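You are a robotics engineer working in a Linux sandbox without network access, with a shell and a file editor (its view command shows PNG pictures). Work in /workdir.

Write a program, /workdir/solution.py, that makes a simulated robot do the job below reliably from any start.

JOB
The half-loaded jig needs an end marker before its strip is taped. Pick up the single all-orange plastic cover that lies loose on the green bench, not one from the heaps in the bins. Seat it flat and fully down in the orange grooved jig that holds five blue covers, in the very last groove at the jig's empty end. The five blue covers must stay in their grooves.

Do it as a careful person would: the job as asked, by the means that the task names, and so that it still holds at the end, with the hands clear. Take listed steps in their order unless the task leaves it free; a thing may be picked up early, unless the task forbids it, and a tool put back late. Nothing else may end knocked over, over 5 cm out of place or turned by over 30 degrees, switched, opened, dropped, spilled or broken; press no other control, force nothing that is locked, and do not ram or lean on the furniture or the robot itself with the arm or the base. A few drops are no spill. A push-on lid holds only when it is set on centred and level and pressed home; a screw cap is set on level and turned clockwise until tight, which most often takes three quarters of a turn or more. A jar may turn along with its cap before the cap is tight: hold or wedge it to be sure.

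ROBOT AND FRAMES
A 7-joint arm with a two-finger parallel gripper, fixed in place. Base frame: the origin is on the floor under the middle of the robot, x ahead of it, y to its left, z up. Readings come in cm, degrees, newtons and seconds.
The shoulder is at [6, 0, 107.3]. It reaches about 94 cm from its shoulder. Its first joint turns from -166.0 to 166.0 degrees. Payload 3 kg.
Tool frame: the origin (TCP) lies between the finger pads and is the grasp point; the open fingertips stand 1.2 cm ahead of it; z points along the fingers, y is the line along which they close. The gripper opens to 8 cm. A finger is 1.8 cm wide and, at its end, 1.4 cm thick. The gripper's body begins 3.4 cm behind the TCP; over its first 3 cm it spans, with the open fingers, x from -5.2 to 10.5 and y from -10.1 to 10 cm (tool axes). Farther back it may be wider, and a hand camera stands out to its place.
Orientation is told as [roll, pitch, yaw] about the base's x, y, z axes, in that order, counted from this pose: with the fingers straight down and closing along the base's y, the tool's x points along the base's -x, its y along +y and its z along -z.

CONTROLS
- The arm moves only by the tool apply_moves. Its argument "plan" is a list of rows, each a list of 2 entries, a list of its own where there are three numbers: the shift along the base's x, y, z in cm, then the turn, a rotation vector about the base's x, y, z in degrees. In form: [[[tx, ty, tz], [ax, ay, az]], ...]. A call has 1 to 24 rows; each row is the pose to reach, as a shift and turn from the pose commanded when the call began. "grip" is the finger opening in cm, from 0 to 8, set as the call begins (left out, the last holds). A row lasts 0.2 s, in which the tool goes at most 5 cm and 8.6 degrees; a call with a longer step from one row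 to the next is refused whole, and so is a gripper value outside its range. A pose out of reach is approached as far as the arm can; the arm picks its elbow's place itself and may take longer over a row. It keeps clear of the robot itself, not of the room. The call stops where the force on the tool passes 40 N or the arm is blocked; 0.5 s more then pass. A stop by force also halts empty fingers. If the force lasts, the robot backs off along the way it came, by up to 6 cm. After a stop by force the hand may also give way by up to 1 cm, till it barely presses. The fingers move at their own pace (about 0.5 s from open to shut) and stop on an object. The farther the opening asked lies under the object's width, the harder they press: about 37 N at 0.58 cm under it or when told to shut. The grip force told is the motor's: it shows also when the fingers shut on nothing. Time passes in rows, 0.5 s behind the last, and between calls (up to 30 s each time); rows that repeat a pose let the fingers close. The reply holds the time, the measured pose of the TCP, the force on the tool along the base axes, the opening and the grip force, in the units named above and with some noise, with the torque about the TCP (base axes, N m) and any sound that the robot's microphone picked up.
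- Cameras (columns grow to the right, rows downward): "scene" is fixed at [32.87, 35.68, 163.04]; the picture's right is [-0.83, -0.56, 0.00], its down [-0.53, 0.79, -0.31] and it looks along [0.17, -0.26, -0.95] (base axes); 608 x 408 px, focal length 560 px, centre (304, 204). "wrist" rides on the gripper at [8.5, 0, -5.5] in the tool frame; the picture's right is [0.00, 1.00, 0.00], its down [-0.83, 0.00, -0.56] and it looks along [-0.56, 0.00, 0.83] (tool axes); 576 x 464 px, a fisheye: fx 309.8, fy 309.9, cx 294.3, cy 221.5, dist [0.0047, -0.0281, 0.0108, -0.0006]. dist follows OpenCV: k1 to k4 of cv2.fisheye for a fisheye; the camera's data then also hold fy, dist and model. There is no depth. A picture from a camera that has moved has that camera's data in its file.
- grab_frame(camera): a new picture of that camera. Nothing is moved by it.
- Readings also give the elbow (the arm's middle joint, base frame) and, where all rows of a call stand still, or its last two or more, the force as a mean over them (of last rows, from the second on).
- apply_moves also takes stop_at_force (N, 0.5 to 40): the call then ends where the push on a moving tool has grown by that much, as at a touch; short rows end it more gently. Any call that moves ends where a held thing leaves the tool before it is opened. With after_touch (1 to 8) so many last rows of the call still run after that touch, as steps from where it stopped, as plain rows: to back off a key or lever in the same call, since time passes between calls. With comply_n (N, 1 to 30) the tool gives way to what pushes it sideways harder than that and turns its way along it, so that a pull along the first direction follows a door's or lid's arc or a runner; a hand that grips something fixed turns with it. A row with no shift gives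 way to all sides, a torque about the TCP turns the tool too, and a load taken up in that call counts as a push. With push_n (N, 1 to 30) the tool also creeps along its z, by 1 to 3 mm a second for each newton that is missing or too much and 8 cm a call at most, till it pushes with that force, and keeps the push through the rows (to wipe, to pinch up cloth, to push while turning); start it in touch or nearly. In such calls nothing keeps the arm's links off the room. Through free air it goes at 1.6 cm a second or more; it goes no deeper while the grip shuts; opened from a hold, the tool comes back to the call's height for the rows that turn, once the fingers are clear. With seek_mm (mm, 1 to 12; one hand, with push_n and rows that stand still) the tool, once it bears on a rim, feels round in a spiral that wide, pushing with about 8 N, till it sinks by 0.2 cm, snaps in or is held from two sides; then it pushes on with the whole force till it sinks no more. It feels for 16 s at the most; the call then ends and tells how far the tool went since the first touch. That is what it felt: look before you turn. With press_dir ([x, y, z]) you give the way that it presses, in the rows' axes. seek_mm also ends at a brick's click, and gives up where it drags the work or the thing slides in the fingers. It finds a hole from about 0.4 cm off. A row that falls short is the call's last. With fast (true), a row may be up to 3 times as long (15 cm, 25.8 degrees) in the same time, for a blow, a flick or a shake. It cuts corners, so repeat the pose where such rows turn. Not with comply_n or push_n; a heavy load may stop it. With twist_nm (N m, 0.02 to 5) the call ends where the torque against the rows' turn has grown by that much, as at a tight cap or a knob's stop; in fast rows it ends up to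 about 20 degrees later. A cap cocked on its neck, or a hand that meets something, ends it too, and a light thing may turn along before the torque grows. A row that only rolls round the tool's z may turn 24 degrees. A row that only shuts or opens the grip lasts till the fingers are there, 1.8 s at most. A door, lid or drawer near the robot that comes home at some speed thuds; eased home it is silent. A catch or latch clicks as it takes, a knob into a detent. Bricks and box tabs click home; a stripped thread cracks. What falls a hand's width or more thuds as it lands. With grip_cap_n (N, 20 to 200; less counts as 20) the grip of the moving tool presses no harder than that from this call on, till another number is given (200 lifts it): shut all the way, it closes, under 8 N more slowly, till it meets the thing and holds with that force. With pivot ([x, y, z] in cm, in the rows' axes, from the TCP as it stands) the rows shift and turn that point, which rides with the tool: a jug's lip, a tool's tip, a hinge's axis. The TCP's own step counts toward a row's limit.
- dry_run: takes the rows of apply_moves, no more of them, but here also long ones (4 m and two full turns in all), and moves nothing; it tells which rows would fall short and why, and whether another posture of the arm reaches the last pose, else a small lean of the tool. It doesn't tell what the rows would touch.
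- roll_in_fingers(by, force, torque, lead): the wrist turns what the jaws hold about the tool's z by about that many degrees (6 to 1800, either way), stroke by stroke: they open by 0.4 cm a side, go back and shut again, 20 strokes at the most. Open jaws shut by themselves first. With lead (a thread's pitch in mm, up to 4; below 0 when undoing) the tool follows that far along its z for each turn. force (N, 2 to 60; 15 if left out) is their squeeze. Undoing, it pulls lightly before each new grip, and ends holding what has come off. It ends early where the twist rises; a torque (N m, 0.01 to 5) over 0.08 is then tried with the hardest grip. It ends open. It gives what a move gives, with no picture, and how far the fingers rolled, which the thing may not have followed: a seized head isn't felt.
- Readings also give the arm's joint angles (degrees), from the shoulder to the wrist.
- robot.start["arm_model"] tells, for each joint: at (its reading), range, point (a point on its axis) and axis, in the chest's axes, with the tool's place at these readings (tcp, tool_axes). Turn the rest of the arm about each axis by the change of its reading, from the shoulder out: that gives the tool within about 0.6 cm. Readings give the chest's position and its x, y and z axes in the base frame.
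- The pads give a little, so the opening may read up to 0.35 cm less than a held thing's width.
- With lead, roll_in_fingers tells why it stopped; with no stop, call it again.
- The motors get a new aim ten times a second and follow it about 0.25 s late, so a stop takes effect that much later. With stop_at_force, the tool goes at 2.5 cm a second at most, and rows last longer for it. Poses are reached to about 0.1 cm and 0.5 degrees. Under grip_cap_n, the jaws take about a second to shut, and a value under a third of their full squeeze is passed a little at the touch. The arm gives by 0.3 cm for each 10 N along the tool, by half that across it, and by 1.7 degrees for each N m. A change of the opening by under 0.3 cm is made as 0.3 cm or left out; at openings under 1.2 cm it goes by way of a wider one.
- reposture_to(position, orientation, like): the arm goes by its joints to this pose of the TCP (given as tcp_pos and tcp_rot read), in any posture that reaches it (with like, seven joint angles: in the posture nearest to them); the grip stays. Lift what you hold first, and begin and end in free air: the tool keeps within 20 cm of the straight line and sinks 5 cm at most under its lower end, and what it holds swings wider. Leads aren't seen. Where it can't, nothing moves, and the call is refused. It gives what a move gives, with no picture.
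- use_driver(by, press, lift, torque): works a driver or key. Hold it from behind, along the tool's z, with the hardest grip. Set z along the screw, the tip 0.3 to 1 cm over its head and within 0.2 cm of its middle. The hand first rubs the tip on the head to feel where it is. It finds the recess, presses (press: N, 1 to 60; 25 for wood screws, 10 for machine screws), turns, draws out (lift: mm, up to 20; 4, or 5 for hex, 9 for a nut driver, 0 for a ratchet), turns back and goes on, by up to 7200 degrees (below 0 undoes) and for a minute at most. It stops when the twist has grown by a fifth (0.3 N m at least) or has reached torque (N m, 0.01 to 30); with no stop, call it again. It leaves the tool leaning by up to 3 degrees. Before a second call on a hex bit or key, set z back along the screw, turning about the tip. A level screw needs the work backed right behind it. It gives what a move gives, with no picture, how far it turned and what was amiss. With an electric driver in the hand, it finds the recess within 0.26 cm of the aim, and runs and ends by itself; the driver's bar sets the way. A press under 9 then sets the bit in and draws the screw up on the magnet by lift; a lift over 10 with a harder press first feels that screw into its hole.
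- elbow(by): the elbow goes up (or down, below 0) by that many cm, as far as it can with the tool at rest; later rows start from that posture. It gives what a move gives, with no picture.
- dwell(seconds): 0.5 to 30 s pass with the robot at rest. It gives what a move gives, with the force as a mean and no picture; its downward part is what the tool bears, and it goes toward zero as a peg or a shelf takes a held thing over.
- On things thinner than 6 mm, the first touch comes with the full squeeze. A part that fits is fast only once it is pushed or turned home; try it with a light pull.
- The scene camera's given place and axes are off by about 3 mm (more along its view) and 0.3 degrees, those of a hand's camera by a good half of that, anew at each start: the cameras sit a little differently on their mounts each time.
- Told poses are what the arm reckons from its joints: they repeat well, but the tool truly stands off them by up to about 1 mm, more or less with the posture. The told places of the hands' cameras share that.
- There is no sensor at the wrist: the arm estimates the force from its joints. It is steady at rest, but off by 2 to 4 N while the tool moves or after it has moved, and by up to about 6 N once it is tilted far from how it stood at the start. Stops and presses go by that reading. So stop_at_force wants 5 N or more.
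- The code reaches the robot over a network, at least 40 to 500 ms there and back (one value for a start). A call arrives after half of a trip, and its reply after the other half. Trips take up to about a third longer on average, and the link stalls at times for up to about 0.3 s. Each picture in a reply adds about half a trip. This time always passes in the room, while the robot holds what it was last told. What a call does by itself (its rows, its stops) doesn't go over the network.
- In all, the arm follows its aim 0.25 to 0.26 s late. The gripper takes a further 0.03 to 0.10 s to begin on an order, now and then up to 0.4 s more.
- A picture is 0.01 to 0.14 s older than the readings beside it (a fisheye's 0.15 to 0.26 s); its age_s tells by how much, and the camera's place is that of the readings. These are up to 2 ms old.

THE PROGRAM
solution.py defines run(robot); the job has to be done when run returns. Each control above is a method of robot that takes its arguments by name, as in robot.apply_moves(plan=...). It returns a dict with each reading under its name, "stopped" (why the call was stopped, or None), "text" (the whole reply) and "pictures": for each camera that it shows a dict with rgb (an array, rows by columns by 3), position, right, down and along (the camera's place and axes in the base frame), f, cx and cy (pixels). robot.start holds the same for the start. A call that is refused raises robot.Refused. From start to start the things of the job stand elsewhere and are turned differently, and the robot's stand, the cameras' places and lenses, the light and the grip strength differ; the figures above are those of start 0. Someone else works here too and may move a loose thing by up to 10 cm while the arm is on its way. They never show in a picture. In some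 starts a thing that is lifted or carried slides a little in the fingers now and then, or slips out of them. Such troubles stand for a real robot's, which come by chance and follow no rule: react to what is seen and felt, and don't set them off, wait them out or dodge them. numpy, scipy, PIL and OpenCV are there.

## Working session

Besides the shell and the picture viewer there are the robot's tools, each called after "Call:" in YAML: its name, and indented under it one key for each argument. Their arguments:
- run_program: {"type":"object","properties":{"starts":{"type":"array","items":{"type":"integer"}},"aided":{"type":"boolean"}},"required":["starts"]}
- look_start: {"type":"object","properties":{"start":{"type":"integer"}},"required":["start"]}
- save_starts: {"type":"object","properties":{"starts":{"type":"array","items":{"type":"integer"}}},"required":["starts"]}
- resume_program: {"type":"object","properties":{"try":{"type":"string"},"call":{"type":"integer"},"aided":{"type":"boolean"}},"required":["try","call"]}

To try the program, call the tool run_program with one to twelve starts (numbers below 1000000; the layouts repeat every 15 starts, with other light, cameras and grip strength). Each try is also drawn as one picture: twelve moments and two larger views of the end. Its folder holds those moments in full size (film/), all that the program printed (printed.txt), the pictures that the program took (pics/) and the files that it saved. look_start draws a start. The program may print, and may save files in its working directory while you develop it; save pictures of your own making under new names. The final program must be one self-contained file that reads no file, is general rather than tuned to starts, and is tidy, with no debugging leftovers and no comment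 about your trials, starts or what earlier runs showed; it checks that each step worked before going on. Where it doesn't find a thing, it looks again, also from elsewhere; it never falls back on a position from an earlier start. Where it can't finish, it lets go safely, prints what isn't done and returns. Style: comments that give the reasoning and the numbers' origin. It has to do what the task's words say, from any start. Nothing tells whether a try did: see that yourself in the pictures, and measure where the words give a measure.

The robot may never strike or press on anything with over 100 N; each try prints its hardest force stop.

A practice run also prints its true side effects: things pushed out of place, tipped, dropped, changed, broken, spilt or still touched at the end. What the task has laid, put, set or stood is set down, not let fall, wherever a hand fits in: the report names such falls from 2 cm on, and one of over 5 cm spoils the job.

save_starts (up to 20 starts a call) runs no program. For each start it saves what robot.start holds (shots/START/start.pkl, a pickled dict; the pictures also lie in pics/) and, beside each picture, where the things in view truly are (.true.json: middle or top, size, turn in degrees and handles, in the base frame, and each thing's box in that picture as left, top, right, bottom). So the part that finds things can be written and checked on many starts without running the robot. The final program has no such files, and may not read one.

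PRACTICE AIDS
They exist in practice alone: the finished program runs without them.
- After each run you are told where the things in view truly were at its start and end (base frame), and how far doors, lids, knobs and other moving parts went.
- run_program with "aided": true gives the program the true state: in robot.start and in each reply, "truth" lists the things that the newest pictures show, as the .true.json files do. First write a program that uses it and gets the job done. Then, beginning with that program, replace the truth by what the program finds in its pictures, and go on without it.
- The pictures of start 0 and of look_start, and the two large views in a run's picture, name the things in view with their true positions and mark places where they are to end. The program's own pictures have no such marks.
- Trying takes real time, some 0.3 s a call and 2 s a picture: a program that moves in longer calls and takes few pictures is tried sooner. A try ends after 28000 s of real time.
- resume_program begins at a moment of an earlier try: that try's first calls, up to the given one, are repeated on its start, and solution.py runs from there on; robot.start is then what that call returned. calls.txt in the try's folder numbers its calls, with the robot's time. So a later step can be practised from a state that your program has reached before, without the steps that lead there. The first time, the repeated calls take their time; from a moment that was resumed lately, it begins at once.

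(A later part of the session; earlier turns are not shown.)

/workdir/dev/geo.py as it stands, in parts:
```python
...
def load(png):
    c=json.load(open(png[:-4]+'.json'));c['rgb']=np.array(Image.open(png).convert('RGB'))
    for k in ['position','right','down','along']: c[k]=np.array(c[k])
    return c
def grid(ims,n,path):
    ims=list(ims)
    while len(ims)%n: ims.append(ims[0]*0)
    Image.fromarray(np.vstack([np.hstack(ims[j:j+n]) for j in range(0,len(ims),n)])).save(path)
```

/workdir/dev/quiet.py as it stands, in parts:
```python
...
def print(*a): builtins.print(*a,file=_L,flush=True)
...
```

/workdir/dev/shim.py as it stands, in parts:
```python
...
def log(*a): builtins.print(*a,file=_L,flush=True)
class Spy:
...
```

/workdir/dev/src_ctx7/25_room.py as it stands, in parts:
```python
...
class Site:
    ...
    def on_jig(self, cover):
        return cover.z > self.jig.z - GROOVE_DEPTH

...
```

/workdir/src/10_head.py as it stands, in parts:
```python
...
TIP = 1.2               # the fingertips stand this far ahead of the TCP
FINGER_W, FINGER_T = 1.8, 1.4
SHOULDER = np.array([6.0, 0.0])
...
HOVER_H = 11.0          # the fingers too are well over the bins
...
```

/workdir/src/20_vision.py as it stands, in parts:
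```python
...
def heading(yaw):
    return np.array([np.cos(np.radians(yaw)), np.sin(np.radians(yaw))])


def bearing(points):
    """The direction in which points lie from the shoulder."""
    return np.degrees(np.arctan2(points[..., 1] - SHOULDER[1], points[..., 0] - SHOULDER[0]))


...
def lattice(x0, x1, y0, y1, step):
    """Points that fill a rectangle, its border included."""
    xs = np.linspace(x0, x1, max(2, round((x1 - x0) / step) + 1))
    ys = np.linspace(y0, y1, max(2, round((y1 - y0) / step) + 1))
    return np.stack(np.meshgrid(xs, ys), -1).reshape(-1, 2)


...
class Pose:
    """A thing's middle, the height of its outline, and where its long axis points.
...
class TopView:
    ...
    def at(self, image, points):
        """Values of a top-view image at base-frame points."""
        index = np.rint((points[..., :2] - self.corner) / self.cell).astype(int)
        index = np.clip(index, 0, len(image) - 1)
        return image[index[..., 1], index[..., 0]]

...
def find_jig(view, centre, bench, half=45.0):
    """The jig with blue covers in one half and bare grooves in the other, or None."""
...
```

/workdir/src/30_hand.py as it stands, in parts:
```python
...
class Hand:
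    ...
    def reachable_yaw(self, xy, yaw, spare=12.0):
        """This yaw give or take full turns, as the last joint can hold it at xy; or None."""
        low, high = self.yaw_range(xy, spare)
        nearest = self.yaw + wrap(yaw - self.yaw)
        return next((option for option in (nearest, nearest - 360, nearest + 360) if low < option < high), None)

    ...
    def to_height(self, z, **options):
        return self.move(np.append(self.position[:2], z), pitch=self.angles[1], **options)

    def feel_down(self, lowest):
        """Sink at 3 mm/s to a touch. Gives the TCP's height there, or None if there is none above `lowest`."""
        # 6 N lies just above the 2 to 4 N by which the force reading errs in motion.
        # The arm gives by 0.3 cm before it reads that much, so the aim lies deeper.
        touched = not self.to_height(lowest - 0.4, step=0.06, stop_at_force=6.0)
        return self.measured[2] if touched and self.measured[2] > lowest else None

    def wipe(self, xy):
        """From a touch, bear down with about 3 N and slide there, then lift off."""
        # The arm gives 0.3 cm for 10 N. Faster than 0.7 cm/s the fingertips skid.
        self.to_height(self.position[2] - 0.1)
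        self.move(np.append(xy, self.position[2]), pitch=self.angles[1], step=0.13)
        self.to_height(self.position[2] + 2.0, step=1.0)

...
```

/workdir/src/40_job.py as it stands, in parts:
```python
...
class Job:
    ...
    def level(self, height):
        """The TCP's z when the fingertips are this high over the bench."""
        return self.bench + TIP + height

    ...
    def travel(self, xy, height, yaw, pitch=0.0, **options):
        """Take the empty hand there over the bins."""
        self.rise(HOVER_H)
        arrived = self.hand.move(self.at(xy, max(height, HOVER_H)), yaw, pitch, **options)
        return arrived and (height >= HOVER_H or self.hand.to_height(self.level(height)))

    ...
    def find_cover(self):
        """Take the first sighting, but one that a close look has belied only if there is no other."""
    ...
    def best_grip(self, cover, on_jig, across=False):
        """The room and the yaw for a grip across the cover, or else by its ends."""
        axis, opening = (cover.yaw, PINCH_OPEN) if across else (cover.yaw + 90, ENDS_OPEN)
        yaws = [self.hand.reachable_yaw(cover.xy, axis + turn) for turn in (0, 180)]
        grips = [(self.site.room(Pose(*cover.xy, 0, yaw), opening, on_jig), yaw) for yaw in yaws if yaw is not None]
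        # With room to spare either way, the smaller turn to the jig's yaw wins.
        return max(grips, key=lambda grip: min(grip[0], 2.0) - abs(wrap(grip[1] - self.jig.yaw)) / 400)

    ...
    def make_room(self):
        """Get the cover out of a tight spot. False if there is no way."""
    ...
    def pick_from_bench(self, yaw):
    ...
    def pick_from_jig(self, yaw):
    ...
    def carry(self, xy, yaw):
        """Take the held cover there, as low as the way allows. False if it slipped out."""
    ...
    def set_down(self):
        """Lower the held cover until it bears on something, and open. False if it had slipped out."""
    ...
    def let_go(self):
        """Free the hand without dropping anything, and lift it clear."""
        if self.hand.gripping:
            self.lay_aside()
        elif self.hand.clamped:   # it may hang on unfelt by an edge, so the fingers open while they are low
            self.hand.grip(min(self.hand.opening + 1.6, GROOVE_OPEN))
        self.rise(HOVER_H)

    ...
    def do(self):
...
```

```bash
cd /workdir; cat src/40_job.py
```

```text
# ---------------------------------------------------------------- the job

class Unfinished(Exception):
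    """The job cannot go on."""


class Job:
    def __init__(self, robot):
        self.hand = Hand(robot)
        self.bench = BENCH_Z
        self.site = None
        self.cover = None       # where it was last known to be
        self.belied = []        # places where a close look did not find it
        self.tumbled = False    # it has fallen or sat badly, so it may be upside down
        self.face_down = False
        self.blocked = False    # the hand met something on its way down to it
        self.felt = False       # a press has just told where it is
        self.clearings = 0      # tries in a row to get it out of a tight spot

    @property
    def jig(self):
        return self.site.jig

    # ------------------------------------------------------------ getting about

    def level(self, height):
        """The TCP's z when the fingertips are this high over the bench."""
        return self.bench + TIP + height

    def at(self, xy, height):
        return np.append(xy[:2], self.level(height))

    def rise(self, height):
        if self.hand.position[2] < self.level(height) - 0.1:
            self.hand.to_height(self.level(height))

    def travel(self, xy, height, yaw, pitch=0.0, **options):
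        """Take the empty hand there over the bins."""
        self.rise(HOVER_H)
        arrived = self.hand.move(self.at(xy, max(height, HOVER_H)), yaw, pitch, **options)
        return arrived and (height >= HOVER_H or self.hand.to_height(self.level(height)))

    def jig_yaw(self, xy):
        """The yaw along the jig, if possible with the camera toward its blue end."""
        options = (self.hand.reachable_yaw(xy, self.jig.yaw + turn) for turn in (0, 180))
        return next(yaw for yaw in options if yaw is not None)

    def holds(self):
        """Whether the cover is held by its ends. The opening reads up to 0.35 cm under its length."""
        return self.hand.gripping and abs(self.hand.opening - COVER_L) < 0.5

    # ------------------------------------------------------------ looking

    def survey(self, xy):
        """Look down on a place with both cameras, and bring the map of the bins up to date."""
        self.travel(xy, SURVEY_H, self.jig_yaw(xy), grip=8.0)
        wrist, scene = self.hand.look(), self.hand.look("scene")
        self.site.update(scene, wrist, self.hand.measured - [0, 0, TIP])
        return wrist, scene

    def survey_jig(self):
        return self.survey(self.jig.world([3.0, 0])[:2])[0]

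    def find_jig(self):
        """Find the jig, moving the arm about if it is in the way, and measure it from above."""
        hand = self.hand
        scene = hand.look("scene")
        centre = scene.position + scene.axes[2] * (self.bench - scene.position[2]) / scene.axes[2][2]
        for offset in (None, (0, 0), (-8, 18), (-8, -18), (-22, 0), (12, 0)):
            if offset is not None:
                self.travel(centre[:2] + offset, SURVEY_H, hand.yaw)
                scene = hand.look("scene")
            self.cover = self.cover or find_cover_on_bench(scene, centre, self.bench)
            jig = find_jig(scene, centre, self.bench) or find_jig(hand.look(), centre, self.bench)
            if jig is None:
                continue
            self.site = Site(jig)
            jig = find_jig(self.survey_jig(), jig.xy, self.bench, 20.0)
            log('   jig', jig)
            if jig is not None:
                self.site.jig, self.bench = jig, jig.z - JIG_H
                return
        raise Unfinished("the jig with the five blue covers was not found")

    def inspect_jig(self, index=-1):
        """The cover if it is on or against the jig, as seen from low over that groove."""
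        spot = groove(self.jig, index).xy
        if np.linalg.norm(self.hand.position[:2] - spot) < 1.0:
            self.hand.move(self.at(self.hand.position, OVER_BIN_H), step=1.0)
            self.hand.move(self.at(spot, OVER_BIN_H), self.jig_yaw(spot), grip=8.0)
        else:
            self.travel(spot, OVER_BIN_H, self.jig_yaw(spot), grip=8.0)
        view = self.hand.look()
        self.site.jig = refine_jig(view, self.jig, (0.6, 0.3, 0.2)) or self.jig
        cover = find_cover_by_jig(view, self.jig)
        log('   inspect', cover, cover and self.jig.local(cover.xy))
        return cover

    def search_bench(self, xy):
        """The cover if it lies free on the bench, as seen from high over xy.

        A distant sighting counts only once the wrist camera has confirmed it from above.
        """
        for _ in range(2):
            wrist, scene = self.survey(xy)
            cover = find_cover_on_bench(wrist, xy, self.bench, self.jig)
            if cover and np.linalg.norm(cover.xy - xy) < 13:
                return cover
            cover = cover or find_cover_on_bench(scene, xy, self.bench, self.jig)
            if cover is None:
                break
            xy = cover.xy
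        return None

    def sightings(self):
        """Seek the cover where it was last, then on the jig, then all round."""
        last = self.cover.xy if self.cover else self.jig.xy
        yield self.search_bench(last)
        yield self.inspect_jig()
        yield self.inspect_jig(BLUE_COUNT)
        for turn in range(0, 360, 60):
            spot = last + 16 * heading(self.jig.yaw + turn)
            if 35 < np.linalg.norm(spot - SHOULDER) < REACH:
                yield self.search_bench(spot)

    def find_cover(self):
        """Take the first sighting, but one that a close look has belied only if there is no other."""
        cover = None
        for cover in filter(None, self.sightings()):
            if all(np.linalg.norm(cover.xy - spot) > 2.0 for spot in self.belied):
                break
        if cover is None:
            raise Unfinished("the loose orange cover was not found")
        self.cover = cover

    def sight_cover(self, view):
        """Measure the cover on the bench in a close view. False if it is gone."""
        guess = Pose(*self.cover.xy, self.bench + COVER_RIM, self.cover.yaw)
        cover = refine_cover(view, guess)
        if cover is None:
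            guess = find_cover_on_bench(view, guess.xy, self.bench, self.jig, 16.0)
            cover = guess and (refine_cover(view, guess) or guess)
        log('   cover', cover)
        if cover is None:
            self.belied.append(self.cover.xy)
        self.cover = cover or self.cover
        return cover is not None

    # ------------------------------------------------------------ making room

    def best_grip(self, cover, on_jig, across=False):
        """The room and the yaw for a grip across the cover, or else by its ends."""
        axis, opening = (cover.yaw, PINCH_OPEN) if across else (cover.yaw + 90, ENDS_OPEN)
        yaws = [self.hand.reachable_yaw(cover.xy, axis + turn) for turn in (0, 180)]
        grips = [(self.site.room(Pose(*cover.xy, 0, yaw), opening, on_jig), yaw) for yaw in yaws if yaw is not None]
        # With room to spare either way, the smaller turn to the jig's yaw wins.
        return max(grips, key=lambda grip: min(grip[0], 2.0) - abs(wrap(grip[1] - self.jig.yaw)) / 400)

    def plan_drag(self):
        """Where the shut fingers can press on the cover, and the shift to a place with room."""
        site, cover = self.site, self.cover
        on_jig = site.on_jig(cover)
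        leans = (0.0, 15.0) if np.linalg.norm(cover.xy - SHOULDER) > REACH - 1 else (0.0,)
        presses = []
        for along, across in lattice(-2.1, 2.1, -0.7, 0.7, 0.7):
            xy = cover.world([along, across])[:2]
            if on_jig and site.jig_distance(xy) > -0.5:
                continue   # a press on an overhang would tip it off
            for lean in leans:
                for yaw in range(0, 360, 10):
                    press = Pose(*xy, 0, self.hand.reachable_yaw(xy, yaw), lean)
                    room = -1 if press.yaw is None else site.room(press, 0, on_jig)
                    if room > 0:
                        presses.append((min(room, 1.2) - 0.2 * abs(along) - abs(across) - lean / 30, room, press))
        presses = sorted(presses, key=lambda entry: -entry[0])[:40]

        def shifted(pose, shift):
            return replace(pose, x=pose.x + shift[0], y=pose.y + shift[1])

        outline = cover.world(COVER_OUTLINE[:, :2])[:, :2]
        obstacle = site.blue_distance if on_jig else site.jig_distance
        gap = min(obstacle(outline).min(), 0.5)
        for shift in sorted(lattice(-14, 14, -14, 14, 1.0), key=np.linalg.norm):
            goal, way = shifted(cover, shift), np.linspace(0, shift, 9)[1:]
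            # No gap may shrink on the way, unless it is ample.
            if (np.linalg.norm(shift) < (1 if on_jig else 3) or not site.is_open_place(goal, on_jig)
                    or self.best_grip(goal, on_jig)[0] < (0.3 if on_jig else 2.0)
                    or min(obstacle(outline + step).min() for step in way) < gap):
                continue
            for _, room, press in presses:
                if all(site.room(shifted(press, step), 0, on_jig) >= min(room, 0.6) for step in way):
                    return press, shift
        return None

    def drag_clear(self):
        """Draw the cover under the shut fingertips to where it can be gripped, if there is a way."""
        plan = self.plan_drag()
        log('   DRAG', plan)
        if plan is None:
            return False
        (press, shift), hand = plan, self.hand
        # Leaning, the fingertips touch with their rear edge.
        lean = np.radians(press.slope)
        xy = press.xy - (FINGER_W / 2 * np.cos(lean) - TIP * np.sin(lean)) * heading(press.yaw) * (lean > 0)
        clear_h = self.cover.z - self.bench + (1.0 if abs(self.cover.slope) < 5 else 1.8)
        self.travel(xy, HOVER_H, press.yaw, press.slope, grip=0.0)
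        # The descent ends short of the bench, so a touch means that the cover is there.
        if hand.to_height(self.level(clear_h), stop_at_force=8.0) and hand.feel_down(self.level(0.15)):
            hand.wipe(xy + shift)
            self.cover = replace(self.cover, x=self.cover.x + shift[0], y=self.cover.y + shift[1])
        return True

    def lift_clear(self):
        """Pinch the cover across its middle and lay it aside, if there is room. It may roll."""
        hand, cover = self.hand, self.cover
        # For a cover that is on the jig or leans on it, the fingertips may land on the jig.
        raised = self.site.on_jig(cover) or self.site.jig_distance(cover.world([[-3, 0], [3, 0]])).min() < 0.3
        room, yaw = self.best_grip(cover, raised, across=True)
        log('   LIFT', raised, room, yaw)
        if room < -0.5:
            return False
        self.travel(cover.xy, HOVER_H, yaw, grip=PINCH_OPEN)
        if hand.to_height(self.level(JIG_H + 1.0), stop_at_force=8.0) and hand.feel_down(self.level(-0.5)):
            hand.to_height(hand.position[2] + 0.1)   # so that the fingers do not draw the jig along
            hand.grip(0.0)
            self.tumbled = True
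        return True

    def make_room(self):
        """Get the cover out of a tight spot. False if there is no way."""
        # A drag keeps it face up, but needs it flat on the bench. What fails is not repeated at once.
        flat = abs(self.cover.slope) < 5 and not self.site.on_jig(self.cover)
        self.clearings += 1
        if self.clearings > 9:
            raise Unfinished("the orange cover lies where the hand cannot get at it")
        if flat == (self.clearings % 3 != 0):
            return self.drag_clear() or self.lift_clear()
        return self.lift_clear() or self.drag_clear()

    # ------------------------------------------------------------ picking up

    def come_down(self, yaw):
        """Straddle the cover on the bench with the fingertips just touching.

        It is looked at anew at each height, since it may be moved meanwhile. Gives the
        last view, or None if the cover is no longer there or something is in the way.
        """
        hand = self.hand
        self.travel(self.cover.xy, HOVER_H, yaw, grip=ENDS_OPEN)
        for height in (OVER_BIN_H, 0.9, 0.0, None):
            planned, view = self.cover, hand.look()
            # Close by, one that stands on its edge does not fit the outline; the grip then tells.
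            found = self.sight_cover(view) or height is None
            turn = wrap(self.cover.yaw + 90 - hand.yaw, 180)
            if not found or np.linalg.norm(self.cover.xy - planned.xy) > 1.2 or abs(turn) > 15:
                log('MOVED')
                return None
            if height is None:
                return view
            free = hand.move(np.append(self.cover.xy, hand.position[2]), hand.yaw + turn, step=1.0)
            if height:
                free = free and hand.to_height(self.level(height), stop_at_force=8.0)
            else:
                touch = hand.feel_down(self.level(-0.5))
                # The bench's height is known to 0.3 cm, and anything lying on it is thicker.
                free = free and touch is not None and touch < self.level(0.45)
                self.bench = touch - TIP if free else self.bench
            if not free:
                log('BLOCKED')
                self.blocked = True
                return None

    def pick_from_bench(self, yaw):
        view = self.come_down(yaw)
        if view is None:
            return False
        self.face_down = self.tumbled and shows_keel(view, self.cover)
        if self.face_down:   # its rim is then only 0.12 cm up, so both fingertips are pressed to the bench
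            self.hand.to_height(self.hand.position[2] - 0.2)
        return self.take()

    def pick_from_jig(self, yaw):
        hand = self.hand
        self.travel(self.cover.xy, HOVER_H, yaw, grip=GROOVE_OPEN)
        if not hand.to_height(self.level(JIG_H + 1.2), stop_at_force=8.0):
            self.blocked = True
            return False
        touch = hand.feel_down(self.level(JIG_H - 0.3))
        if touch and self.site.finger_room(Pose(*hand.position, hand.yaw), GROOVE_OPEN, True) < -0.3:
            hand.to_height(touch + 0.2)   # a finger that closed on a blue cover would roll it over
        return self.take()

    def take(self):
        """Shut the fingers. True if they have the cover by its ends."""
        # Upside down, it tips up if one finger meets it first and fast, so it is nudged to the middle.
        for opening in (COVER_L + 0.5, COVER_L + 0.1, HOLD) if self.face_down else (HOLD,):
            self.hand.grip(opening)
        self.tumbled = self.tumbled or not self.holds()
        return self.holds()

    # ------------------------------------------------------------ setting down

    def carry(self, xy, yaw):
        """Take the held cover there, as low as the way allows. False if it slipped out."""
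        hand = self.hand
        rows, heights = self.site.route(np.append(hand.position[:2], hand.yaw), np.append(xy, yaw), hand.yaw_range(xy))
        heights += 0 if self.holds() else 1.2   # pinched across, it may hang aslant
        log('   ROUTE', heights.round(1).tolist())
        if not hand.to_height(self.level(heights[0]), step=1.0):
            return False
        upright = np.zeros((len(rows), 2))
        return hand.follow(np.column_stack([rows[:, :2], self.level(heights), upright, rows[:, 2]])) and hand.gripping

    def set_down(self):
        """Lower the held cover until it bears on something, and open. False if it had slipped out."""
        hand = self.hand
        self.cover = Pose(*hand.position[:2], self.bench, hand.yaw + 90)
        if hand.position[2] > self.level(SKIM_H + 0.1):
            hand.to_height(self.level(SKIM_H), stop_at_force=8.0)
        if hand.gripping and hand.feel_down(self.level(-0.5)):
            hand.to_height(hand.position[2] + 0.1)   # so that the fingers do not scrape as they open
        held = hand.gripping
        hand.grip(ENDS_OPEN)
        return held

    def lay_aside(self):
        """Set the held cover down on the nearest open stretch of the bench."""
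        spot = self.site.open_place(self.hand.position[:2], self.hand.yaw)
        log('   ASIDE', spot, self.hand.opening)
        if spot is not None:
            self.carry(spot, self.hand.yaw)
        self.set_down()

    def let_go(self):
        """Free the hand without dropping anything, and lift it clear."""
        if self.hand.gripping:
            self.lay_aside()
        elif self.hand.clamped:   # it may hang on unfelt by an edge, so the fingers open while they are low
            self.hand.grip(min(self.hand.opening + 1.6, GROOVE_OPEN))
        self.rise(HOVER_H)

    def turn_over(self):
        """Bring the held, upside-down cover onto its keel.

        It is laid down, gripped again with the hand leaning one way, and let go with the
        hand leaning the other way. It tips over once it has been rolled by about 82 degrees.
        """
        hand = self.hand
        for place in self.site.turning_places(hand.position[:2]):
            spot, yaw = place[:2], hand.reachable_yaw(place[:2], place[2], spare=35.0)   # a lean uses some up
            if yaw is not None:
                break
        else:
            raise Unfinished("the cover is upside down, and there is no room to turn it over")
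        log('   TURN', self.jig.local(spot), yaw - self.jig.yaw)
        self.face_down = False   # the next close look or press tells
        if not (self.carry(spot, yaw) and self.set_down()):
            return
        posture = hand.state["joint angles"]
        # The hand leans 2 cm up, since at full lean its body hangs 1 cm lower than the upright fingertips.
        hand.to_height(self.level(2.0), step=1.0)
        hand.move(self.at(spot - 0.1 * heading(yaw), 2.0), pitch=GRIP_LEAN)
        hand.feel_down(self.level(0))
        hand.grip(HOLD)
        if self.holds() and hand.to_height(self.level(2.0), step=0.5) and hand.move(hand.position, pitch=FREE_LEAN):
            hand.feel_down(self.level(0))
        hand.grip(ENDS_OPEN)
        hand.to_height(self.level(HOVER_H))
        hand.move(self.at(hand.position, SURVEY_H))
        hand.restore_posture(posture)   # each deep lean winds the shoulder further toward its stop

    def place(self):
        """Lay the held cover in the last groove. True if it was let go there."""
        hand = self.hand
        # From two grooves short of it, the jig's end shows beyond the cover.
        stage = groove(self.jig, -3).xy
        if not self.carry(stage, self.jig_yaw(stage)):
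            return False
        if hand.position[2] > self.level(OVER_JIG_H + 0.1):
            hand.to_height(self.level(OVER_JIG_H), stop_at_force=8.0)
        view = hand.look()
        jig = refine_jig(view, self.jig, (1.0, 0.6, 0.3, 0.2))
        log('   jig', jig)
        if jig is None:
            self.let_go()
            self.find_jig()
            return False
        self.site.jig = jig
        # The camera's error in height shows in the jig, and is the same for the cover.
        height = hand.measured[2] - self.level(0) + jig.z - JIG_H + COVER_RIM
        guess = Pose(*hand.measured[:2], height, hand.yaw + 90)
        held = fit_rim(view, coverness(view, jig), guess, (0.5, 0.5, 0.15, 1.0, 1.5))
        log('   held', held, held and guess.local(held.xy), held and held.yaw - guess.yaw)
        held = held or guess
        goal = groove(jig)
        yaw = hand.yaw + wrap(goal.yaw - held.yaw, 180)
        xy = Pose(*goal.xy, 0, yaw).world(-Pose(*hand.position, hand.yaw).local(held.xy))
        # The body passes the bin by less than 1 cm here, so the hand feels its way.
        if not (self.holds() and hand.move(self.at(xy, OVER_JIG_H), yaw, step=0.5, stop_at_force=8.0)
                and self.holds() and hand.feel_down(self.level(JIG_H - 0.3)) and self.holds()):
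            return False
        hand.grip(GROOVE_OPEN)
        return True

    # ------------------------------------------------------------ checking

    def in_last_groove(self, cover):
        goal = groove(self.jig)
        along, across = np.abs(goal.local(cover.xy))
        # Grooves are 1.48 cm apart, and leave a cover 0.35 cm of play each way.
        return self.site.on_jig(cover) and along < 0.7 and across < 0.4 and abs(wrap(cover.yaw - goal.yaw, 180)) < 6

    def looks_seated(self):
        """False if the cover is seen out of the last groove. In harsh light it may not show."""
        cover = self.inspect_jig()
        return cover is None or self.in_last_groove(cover)

    def press_groove(self, index, yaw):
        """The TCP's z when the shut fingertips rest lightly on the middle of that groove; or None."""
        hand = self.hand
        hand.move(self.at(groove(self.jig, index).xy, OVER_BIN_H), yaw, grip=0.0)
        hand.to_height(self.level(OVER_JIG_H + 0.2), stop_at_force=8.0)
        touch = hand.feel_down(self.level(JIG_H - 0.3))
        hand.to_height(self.level(OVER_BIN_H), step=1.0)
        return touch

    def press_home(self):
        """Press the cover down, and compare with the ribs of a bare groove. True if it is fully down."""
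        # Shut fingers can press at any yaw, so the body is turned away from the bin.
        spot = groove(self.jig).xy
        yaws = np.clip(self.hand.yaw + np.array([0, -20, 20]), *self.hand.yaw_range(spot))
        yaw = max(yaws, key=lambda yaw: self.site.room(Pose(*spot, 0, yaw), 0, True))
        ribs, top = self.press_groove(-3, yaw), self.press_groove(-1, yaw)
        # Fully down, the cover stands 0.2 cm proud; riding on an end 0.35, upside down 0.45.
        proud = top - ribs if top and ribs else 0.0
        log('   PRESS', ribs and ribs - self.level(0), proud)
        self.felt, self.face_down = 0.31 <= proud < 0.65, 0.4 < proud < 0.65
        return 0.09 < proud < 0.31

    # ------------------------------------------------------------ the whole

    def attempt(self):
        """Do the step that the cover's place calls for. True once the cover is seated."""
        if not self.felt:
            self.find_cover()
            # One that slipped out at the last moment may be where it belongs.
            if self.in_last_groove(self.cover) and self.press_home() and self.looks_seated():
                return True
        on_jig = self.site.on_jig(self.cover)
        room, yaw = self.best_grip(self.cover, on_jig)
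        log('ATTEMPT', self.cover, 'on_jig', on_jig, 'room', room, yaw, 'down', self.face_down, 'blocked', self.blocked)
        # The bin stands close by the grooves: there the map's doubt goes to the hand, which feels its way.
        cramped = self.blocked or room < (-1.0 if on_jig else 0.0) or abs(self.cover.slope) > 5
        self.blocked = self.felt = False
        if cramped and self.make_room():
            return False
        if not (self.pick_from_jig(yaw) if on_jig else self.pick_from_bench(yaw)):
            return False
        self.clearings = 0
        if self.face_down:
            self.turn_over()
        elif self.place() and self.looks_seated() and self.press_home() and self.looks_seated():
            return True
        self.tumbled = True
        self.cover = groove(self.jig) if self.felt else Pose(*self.hand.position[:2], self.bench, 0)
        return False

    def do(self):
        self.find_jig()
        for _ in range(ATTEMPTS):
            if self.attempt():
                break
            self.let_go()
        else:
            raise Unfinished("the orange cover is not seated in the last groove")
        count = blue_covers_in_place(self.survey_jig(), self.jig)
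        if count < BLUE_COUNT:
            raise Unfinished(f"only {count} blue covers are seen in their grooves")


def run(robot):
    job = Job(robot)
    try:
        job.do()
        print("Done: the orange cover is seated in the last groove, the five blue ones are in theirs.")
    except (Unfinished, robot.Refused) as why:
        print("Not done:", why)
        try:
            job.let_go()
        except robot.Refused as refusal:
            print("The hand could not be cleared:", refusal)
```

```bash
cd /workdir; cat dev/mk.sh; cat dev/e14.py; cat dev/inj.py; cat dev/p.py; cat dev/shim.py 2>/dev/null; ls dev; cat dev/sum.py; ls runs | tail -15
```

```text
#!/bin/bash
# dev build: src + shim (+ optional extra)
cd /workdir
{ cat src/*.py; cat dev/shim.py; echo "_run=run"; echo "def run(robot): _run(Spy(robot))"; for f in "$@"; do cat $f; done; } > solution.py
python -m py_compile solution.py && echo ok
# dev: lay the cover at the far limit, then pretend the reach is a little shorter so that the leaning drag is needed
def run(robot):
    global REACH
    R=Spy(robot);job=Job(R);H=job.hand;job.find_jig()
    for _ in range(8):
        job.find_cover();on=job.site.on_jig(job.cover);room,yaw=job.best_grip(job.cover,on)
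        if room<0 and not on and job.make_room(): job.let_go();continue
        far=SHOULDER+78.5*heading(bearing(job.jig.world([-22,-12])[:2]))
        if (job.pick_from_jig(yaw) if on else job.pick_from_bench(yaw)) and job.carry(far,H.reachable_yaw(far,bearing(far)+TURN) or H.yaw) and job.set_down(): job.let_go();break
        job.cover=Pose(*H.position[:2],76,0);job.let_go()
    log('INJECT far',far);REACH=75.0;job.clearings=0
    job.do();print('done')
TURN=20
# dev: lose the cover on the way, K times, then let the job finish
ATTEMPTS=36
_carry=Job.carry
def _inj(self,xy,yaw):
    if not hasattr(self,'rng'):
        self.rng=np.random.default_rng(int(self.hand.robot.start['pictures']['wrist']['rgb'].sum())%100000+SEED);self.k=0
    H=self.hand
    if self.k>=K or self.site.jig_distance(xy)>0: return _carry(self,xy,yaw)
    self.k+=1;r=self.rng
    rows,heights=self.site.route(np.append(H.position[:2],H.yaw),np.append(xy,yaw),H.yaw_range(xy))
    P=np.column_stack([rows[:,:2],self.level(heights),np.zeros((len(rows),2)),rows[:,2]])
    near=np.flatnonzero(self.site.jig_distance(rows[:,:2])<NEAR);k=max(1,r.choice(near))
    if not(H.to_height(self.level(heights[0]),step=1.0) and H.follow(P[:k])): return False
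    log('INJECT',self.k,self.jig.local(rows[k,:2]),rows[k,2]-self.jig.yaw,heights[k])
    H.follow(P[k:k+2],grip=8.0);H.look()
    return False
Job.carry=_inj
VAR=[(0,[6.4,5.4]),(.2,[6.4,5.4]),(0,[6.3,5.4]),(.2,[6.7,6.3,5.4])]*2

# ---- dev shim
import builtins, pickle
_L=open('log.txt','w')
def log(*a): builtins.print(*a,file=_L,flush=True)
class Spy:
    def __init__(s,r): s.r=r;s.start=r.start;s.Refused=r.Refused;s.n=0;s.truth={};s.note(r.start)
    def note(s,r):
        for t in r.get('truth',[]) or []:
            if t['name']!='plastic cover': s.truth[t['name'].split()[0]+(t['name'][-1] if 'jig number' in t['name'] else '')]=t
        s.fresh=any(t['name'].startswith('filmless') for t in r.get('truth',[]) or [])
    def tr(s):
        c=s.truth.get('filmless');g=s.truth.get('tenth')
        if not c or not g: return ''
        G=Pose(*g['top'],g['yaw']);l=G.local(c['centre'])
        return 'T%s %s y%d t%d z%s rel(%.1f,%.1f)'%('' if s.fresh else '(old)',c['centre'],c['yaw'],c['tilt'],c['foot_top_z'],*l)
    def __getattr__(s,n):
        f=getattr(s.r,n)
        def call(**k):
            r=f(**k);s.n+=1
            if n=='grab_frame':
                s.note(r);pickle.dump(r,open('f%03d.pkl'%s.n,'wb'));log('  [%d] look'%s.n,k['camera'],s.tr())
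            elif 'tcp_pos' in r:
                log('  [%d] t=%.0f'%(s.n,r['clock']),r['tcp_pos'],r['tcp_rot'],'F',r['contact_force'],'w',r['width'],r['gripper_force'],'J',[round(a) for a in r['joint angles']],{a:b for a,b in k.items() if a!='plan'},(r['stopped'] or '')[:60],[l for l in r['text'].split('\n') if 'sound' in l or 'heard' in l])
            return r
        return call
base.py
cand.pkl
d1.py
draft_job.py
e.py
e1.py
e10.py
e11.py
e12.py
e13.py
e14.py
e2.py
e3.py
e4.py
e5.py
e6.py
e7.py
e8.py
e9.py
ed.py
f1.py
faces.pkl
fd.py
g1.py
g2.py
g3.py
geo.py
inj.py
jt.py
k1.py
k2.py
k3.py
k4.py
k5.py
k6.py
keel.pkl
lib.py
m1.py
m2.py
m3.py
m4.py
m5.py
m_scene_0.png
m_scene_8.png
m_wrist_0.png
m_wrist_8.png
mk.sh
mont.py
o.png
o1.png
old_job_width.py
p.py
quiet.py
r1.py
r2.py
r3.py
r4.py
r5.py
r6.py
s1.py
shim.py
show.sh
src_ctx4
src_ctx7
sum.py
sum.sh
t1.py
t2.py
t3.py
t4.py
t5.py
t6.py
t7.py
v1.py
v2.py
v3.py
v4.py
v5.py
v6.py
v7.py
v8.py
import sys,re
for d in sys.argv[1:]:
  print('==',d);last='';out=[];n=''
  for l in open(d+'/log.txt'):
    l=l.rstrip().replace('np.float64','').replace('np.float32','')
    l=re.sub(r'-?\d\.\d+e-\d+','0',l);l=re.sub(r'(\d+\.\d)\d+',lambda m:'%.1f'%float(m.group(0)) if 'PRESS' not in l else '%.2f'%float(m.group(0)),l);l=re.sub(r'Pose|[xyz]=|yaw=|slope=|[(),]|array','',l);l=re.sub(r' +',' ',l)
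    if ' look ' in l: last=re.sub(r' z\[.*\]','',l.split('wrist')[-1].split('scene')[-1]);n=l.split(']')[0].strip()+']';continue
    if l.startswith(' ['):
        if 'left the tool' in l or 'passe' in l or 'blocked' in l: out.append(re.sub(r'\] \[.*\}','',l)[:110])
        continue
    if l.startswith((' cover',' jig',' held',' inspect')): continue
    if l.startswith('ATTEMPT'): out.append('\n'+n+l.replace('ATTEMPT','').replace('on_jig False','').replace('on_jig True','ON').replace('down False','').replace('blocked False','').replace(' True','').rstrip()+' |'+last)
    elif l.startswith('INJECT'): out.append('\n'+l)
    else: out.append(re.sub(r'DRAG .*\[','DRAG [',l)[:60])
  L=' ;'.join(out).split('\n');k=0
  for i,x in enumerate(L):
    key=lambda s:s.split('|')[-1][:38]
    if i>1 and key(x)==key(L[i-1])==key(L[i-2]): k+=1;continue
    if k: print('   ...',k,'more');k=0
    print(x[:210])
  if k: print('   ...',k,'more')
  print(open(d+'/printed.txt').read().strip()[-90:])
041_start31
041_start37
041_start9
042_start30
042_start32
042_start33
042_start34
042_start35
042_start36
042_start38
042_start39
042_start40
042_start41
042_start42
042_start43
```

```bash
cd /workdir; python - <<'E'
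import json,glob,numpy as np
for s in range(15):
    f=sorted(glob.glob(f'shots/{s}/pics/*scene*.true.json'))[0]
    t=json.load(open(f))
    L=t if isinstance(t,list) else t.get('things',t)
    if s==0: print(json.dumps(L)[:1500])
    break
E
```

```text
[{"name": "filmless cover", "centre": [64.4, 15.5, 76.2], "size": [6.2, 1.3, 0.5], "yaw": 19.0, "tilt": 0, "foot_top_z": [76.0, 76.5], "box": [195, 164, 231, 178]}, {"name": "tenth groove of jig 2", "top": [47.5, 34.7, 77.3], "size": [6.9, 1.5], "yaw": 10.0}, {"name": "plastic cover", "centre": [50.0, 21.6, 77.6], "size": [6.2, 1.3, 0.5], "yaw": 10.0, "tilt": 0, "foot_top_z": [77.3, 77.8], "box": [243, 236, 280, 256]}, {"name": "plastic cover", "centre": [49.8, 23.1, 77.6], "size": [6.2, 1.3, 0.5], "yaw": 10.0, "tilt": 0, "foot_top_z": [77.3, 77.8], "box": [239, 244, 277, 265]}, {"name": "plastic cover", "centre": [49.5, 24.5, 77.6], "size": [6.2, 1.3, 0.5], "yaw": 10.0, "tilt": 0, "foot_top_z": [77.3, 77.8], "box": [235, 253, 273, 273]}, {"name": "plastic cover", "centre": [49.0, 25.9, 77.6], "size": [6.2, 1.3, 0.5], "yaw": 10.0, "tilt": 0, "foot_top_z": [77.3, 77.8], "box": [232, 262, 270, 283]}, {"name": "plastic cover", "centre": [49.1, 27.5, 77.6], "size": [6.2, 1.3, 0.5], "yaw": 10.0, "tilt": 0, "foot_top_z": [77.3, 77.8], "box": [226, 270, 264, 291]}, {"name": "grooved jig number 2", "centre": [48.7, 28.1, 76.8], "size": [7.2, 16.8, 1.6], "yaw": 10.0, "tilt": 0, "foot_top_z": [76.0, 77.6], "box": [200, 229, 288, 346]}, {"name": "plastic cover", "centre": [61.7, 38.1, 82.2], "size": [6.2, 1.3, 0.5], "yaw": 142.0, "tilt": 175, "foot_top_z": [81.7, 82.8], "box": [121, 267, 136, 309]}, {"name": "plastic cover", "centre": [64.0, 38.4, 84.2], "size": [6.2, 1.3, 0.5], "yaw": 
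```

```bash
cd /workdir; python - <<'E'
import json,glob,numpy as np
for s in range(15):
    f=sorted(glob.glob(f'shots/{s}/pics/*scene*.true.json'))[0]
    t=json.load(open(f))
    L=t if isinstance(t,list) else t.get('things',t)
    c=[x for x in L if x['name'].startswith('filmless')]
    g=[x for x in L if x['name'].startswith('tenth')]
    r=lambda p:round(float(np.hypot(p[0]-6,p[1])),1)
    print(s, c and (c[0]['centre'],c[0]['yaw'],r(c[0]['centre'])), g and (g[0]['top'],r(g[0]['top'])))
E
```

```text
0 ([64.4, 15.5, 76.2], 19.0, 60.4) ([47.5, 34.7, 77.3], 54.1)
1 ([41.1, 65.8, 76.2], 140.0, 74.6) ([19.1, 68.1, 77.3], 69.3)
2 ([39.7, 57.2, 76.2], -79.0, 66.4) ([14.1, 58.1, 77.3], 58.7)
3 ([28.3, 61.0, 76.2], -160.0, 64.9) ([9.1, 63.1, 77.3], 63.2)
4 ([67.2, 19.5, 76.2], 143.0, 64.2) ([54.6, 34.7, 77.3], 59.7)
5 ([40.0, 65.6, 76.2], 5.0, 73.9) ([19.1, 68.1, 77.3], 69.3)
6 ([41.0, 63.2, 76.2], 170.0, 72.2) ([14.1, 68.1, 77.3], 68.6)
7 ([28.4, 60.5, 76.2], 106.0, 64.5) ([9.1, 63.1, 77.3], 63.2)
8 ([33.2, 61.2, 76.2], -148.0, 67.0) ([14.1, 63.1, 77.3], 63.6)
9 ([33.2, 57.5, 76.2], 100.0, 63.6) ([9.1, 58.1, 77.3], 58.2)
10 ([36.8, 62.3, 76.2], -179.0, 69.5) ([14.1, 63.1, 77.3], 63.6)
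11 ([31.4, 58.5, 76.2], 159.0, 63.8) ([9.1, 63.1, 77.3], 63.2)
12 ([34.4, 58.8, 76.2], -61.0, 65.3) ([14.1, 63.1, 77.3], 63.6)
13 ([28.9, 63.0, 76.2], 105.0, 67.0) ([9.1, 68.1, 77.3], 68.2)
14 ([38.5, 58.0, 76.2], 33.0, 66.5) ([19.1, 63.1, 77.3], 64.4)
```

```bash
cd /workdir; cat > dev/e15.py <<'E'
# dev: lay the cover at the far limit, push it further out with a leaning hand, then let the job finish
def run(robot):
    R=Spy(robot);job=Job(R);H=job.hand;job.find_jig()
    for _ in range(8):
        job.find_cover();on=job.site.on_jig(job.cover);room,yaw=job.best_grip(job.cover,on)
        if room<0 and not on and job.make_room(): job.let_go();continue
        b0=bearing(job.cover.xy)
        opts=[SHOULDER+78.5*heading(b0+d) for d in (0,-3,3,-6,6,-9,9,-12,12,-15,15)]
        ok=[f for f in opts if job.site.grid.at(job.site.bare,f+lattice(-5,5,-5,5,1.)).mean()>.9 and job.site.grid.at(job.site.bare,f+5*heading(bearing(f))+lattice(-4,4,-4,4,1.)).mean()>.9]
        far=(ok or opts)[0];log('FAR',far,len(ok))
        if (job.pick_from_jig(yaw) if on else job.pick_from_bench(yaw)) and job.carry(far,H.reachable_yaw(far,bearing(far)+90) or H.reachable_yaw(far,bearing(far)-90) or H.yaw) and job.set_down(): job.let_go();break
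        job.cover=Pose(*H.position[:2],76,0);job.let_go()
    job.find_cover();c=job.cover
    yaw=H.reachable_yaw(c.xy,bearing(c.xy)+180) or H.reachable_yaw(c.xy,bearing(c.xy))
    log('INJECT far',c,yaw,bearing(c.xy))
    for yaw in (H.reachable_yaw(c.xy,bearing(c.xy)+180),H.reachable_yaw(c.xy,bearing(c.xy))):
        if yaw is None: continue
        lean=-15.0*np.sign(heading(yaw)@heading(bearing(c.xy)))
        l=np.radians(15)
        xy=c.xy-np.sign(lean)*(FINGER_W/2*np.cos(l)-TIP*np.sin(l))*heading(yaw)
        job.travel(xy,HOVER_H,yaw,lean,grip=0.0)
        if H.to_height(job.level(1.4),stop_at_force=8.0) and H.feel_down(job.level(.15)):
            H.wipe(xy+OUT*heading(bearing(c.xy)))
        break
    job.let_go();log('INJECT pushed');job.clearings=0
    job.do();print('done')
OUT=4.0
E
bash dev/mk.sh dev/e15.py
```

```text
ok
```

Call:
run_program:
  starts: [1,5,6]
  aided: true

```text
start 1: the program ran to its end; ended at 171 s after 102 calls; force stops 0; side effects: none; picture: runs/043_start1/film.png
truly, at the start (base frame, cm): filmless cover middle [41.1, 65.8, 76.2], turned 140.0 degrees; tenth groove of jig 2 top [19.1, 68.1, 77.3], turned 55.0 degrees; plastic cover middle [26.3, 63.0, 77.6], turned 55.0 degrees; plastic cover middle [27.7, 62.3, 77.6], turned 55.0 degrees; plastic cover middle [25.3, 64.1, 77.6], turned 55.0 degrees; plastic cover middle [28.9, 61.5, 77.6], turned 55.0 degrees; plastic cover middle [30.1, 60.7, 77.6], turned 55.0 degrees; grooved jig number 2 middle [24.6, 64.3, 76.8], turned 55.0 degrees; plastic cover middle [26.7, 80.6, 82.2], turned -173.0 degrees; plastic cover middle [20.8, 81.6, 81.9], turned -176.0 degrees; plastic cover middle [26.3, 81.5, 82.6], turned 137.0 degrees; plastic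 cover middle [28.1, 82.4, 84.2], turned 8.0 degrees; plastic cover middle [27.4, 82.9, 83.2], turned -66.0 degrees; plastic cover middle [26.8, 83.4, 83.7], turned -95.0 degrees; plastic cover middle [29.3, 81.9, 81.9], turned -96.0 degrees; plastic cover middle [18.9, 84.0, 82.4], turned 31.0 degrees
truly, at the end (base frame, cm): filmless cover middle [19.0, 68.1, 77.6], turned 55.0 degrees; tenth groove of jig 2 top [19.1, 68.1, 77.3], turned 55.0 degrees; plastic cover middle [25.3, 64.1, 77.6], turned 55.0 degrees; plastic cover middle [26.3, 63.0, 77.6], turned 55.0 degrees; plastic cover middle [27.7, 62.3, 77.6], turned 55.0 degrees; grooved jig number 2 middle [24.6, 64.4, 76.8], turned 55.0 degrees; plastic cover middle [28.9, 61.5, 77.6], turned 55.0 degrees; plastic cover middle [30.1, 60.7, 77.6], turned 55.0 degrees; plastic cover middle [22.2, 83.6, 81.9], turned -170.0 degrees; plastic cover middle [28.1, 83.2, 82.2], turned -167.0 degrees; plastic cover middle [27.6, 84.1, 82.6], turned 144.0 degrees; plastic cover middle [29.4, 85.4, 84.2], turned 16.0 degrees; plastic cover middle [20.1, 85.7, 82.4], turned 37.0 degrees; plastic cover middle [28.0, 86.1, 83.7], turned -89.0 degrees; plastic cover middle [28.6, 85.7, 83.2], turned -60.0 degrees; plastic cover middle [26.8, 86.2, 82.4], turned 155.0 degrees
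done

start 5: the program ran to its end; ended at 208 s after 122 calls; force stops 0; side effects: none; picture: runs/043_start5/film.png
truly, at the start (base frame, cm): filmless cover middle [40.0, 65.6, 76.2], turned 5.0 degrees; tenth groove of jig 2 top [19.1, 68.1, 77.3], turned 55.0 degrees; batch ticket pad middle [-12.0, 66.0, 76.4], turned -3.0 degrees; batch ticket pad middle [-11.0, 78.0, 76.4], turned 4.0 degrees
truly, at the end (base frame, cm): filmless cover middle [19.1, 68.2, 77.6], turned 55.0 degrees; tenth groove of jig 2 top [19.1, 68.1, 77.3], turned 56.0 degrees; plastic cover middle [25.3, 64.1, 77.6], turned 55.0 degrees; plastic cover middle [28.1, 82.4, 84.2], turned 8.0 degrees; plastic cover middle [26.3, 63.0, 77.6], turned 55.0 degrees; plastic cover middle [26.7, 80.6, 82.2], turned -173.0 degrees; plastic cover middle [26.3, 81.5, 82.6], turned 137.0 degrees; plastic cover middle [27.7, 62.4, 77.6], turned 55.0 degrees; grooved jig number 2 middle [24.6, 64.4, 76.8], turned 56.0 degrees; plastic cover middle [20.8, 81.6, 81.9], turned -176.0 degrees; plastic cover middle [28.9, 61.5, 77.6], turned 56.0 degrees; plastic cover middle [26.8, 83.4, 83.7], turned -95.0 degrees; plastic cover middle [27.4, 82.9, 83.2], turned -66.0 degrees; plastic cover middle [30.1, 60.7, 77.6], turned 56.0 degrees; plastic cover middle [29.3, 81.9, 81.9], turned -96.0 degrees; plastic cover middle [25.7, 83.8, 82.4], turned 148.0 degrees
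done

start 6: the program ran to its end; ended at 193 s after 107 calls; force stops 0; side effects: none; picture: runs/043_start6/film.png
truly, at the start (base frame, cm): filmless cover middle [41.0, 63.2, 76.2], turned 170.0 degrees; tenth groove of jig 2 top [14.1, 68.1, 77.3], turned 55.0 degrees
truly, at the end (base frame, cm): filmless cover middle [14.0, 68.1, 77.6], turned -125.0 degrees; tenth groove of jig 2 top [14.1, 68.1, 77.3], turned 55.0 degrees; plastic cover middle [20.3, 64.1, 77.6], turned 55.0 degrees; plastic cover middle [23.1, 82.4, 84.2], turned 8.0 degrees; plastic cover middle [21.7, 80.6, 82.2], turned -173.0 degrees; plastic cover middle [21.3, 63.0, 77.6], turned 55.0 degrees; plastic cover middle [21.3, 81.5, 82.6], turned 137.0 degrees; plastic cover middle [22.7, 62.3, 77.6], turned 55.0 degrees; plastic cover middle [15.8, 81.6, 81.9], turned -176.0 degrees; grooved jig number 2 middle [19.6, 64.4, 76.8], turned 55.0 degrees; plastic cover middle [21.8, 83.4, 83.7], turned -95.0 degrees; plastic cover middle [22.4, 82.9, 83.2], turned -66.0 degrees; plastic cover middle [23.9, 61.5, 77.6], turned 55.0 degrees; plastic cover middle [25.1, 60.7, 77.6], turned 55.0 degrees; plastic cover middle [24.3, 81.9, 81.9], turned -96.0 degrees; plastic cover middle [13.9, 84.0, 82.4], turned 31.0 degrees
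done
```

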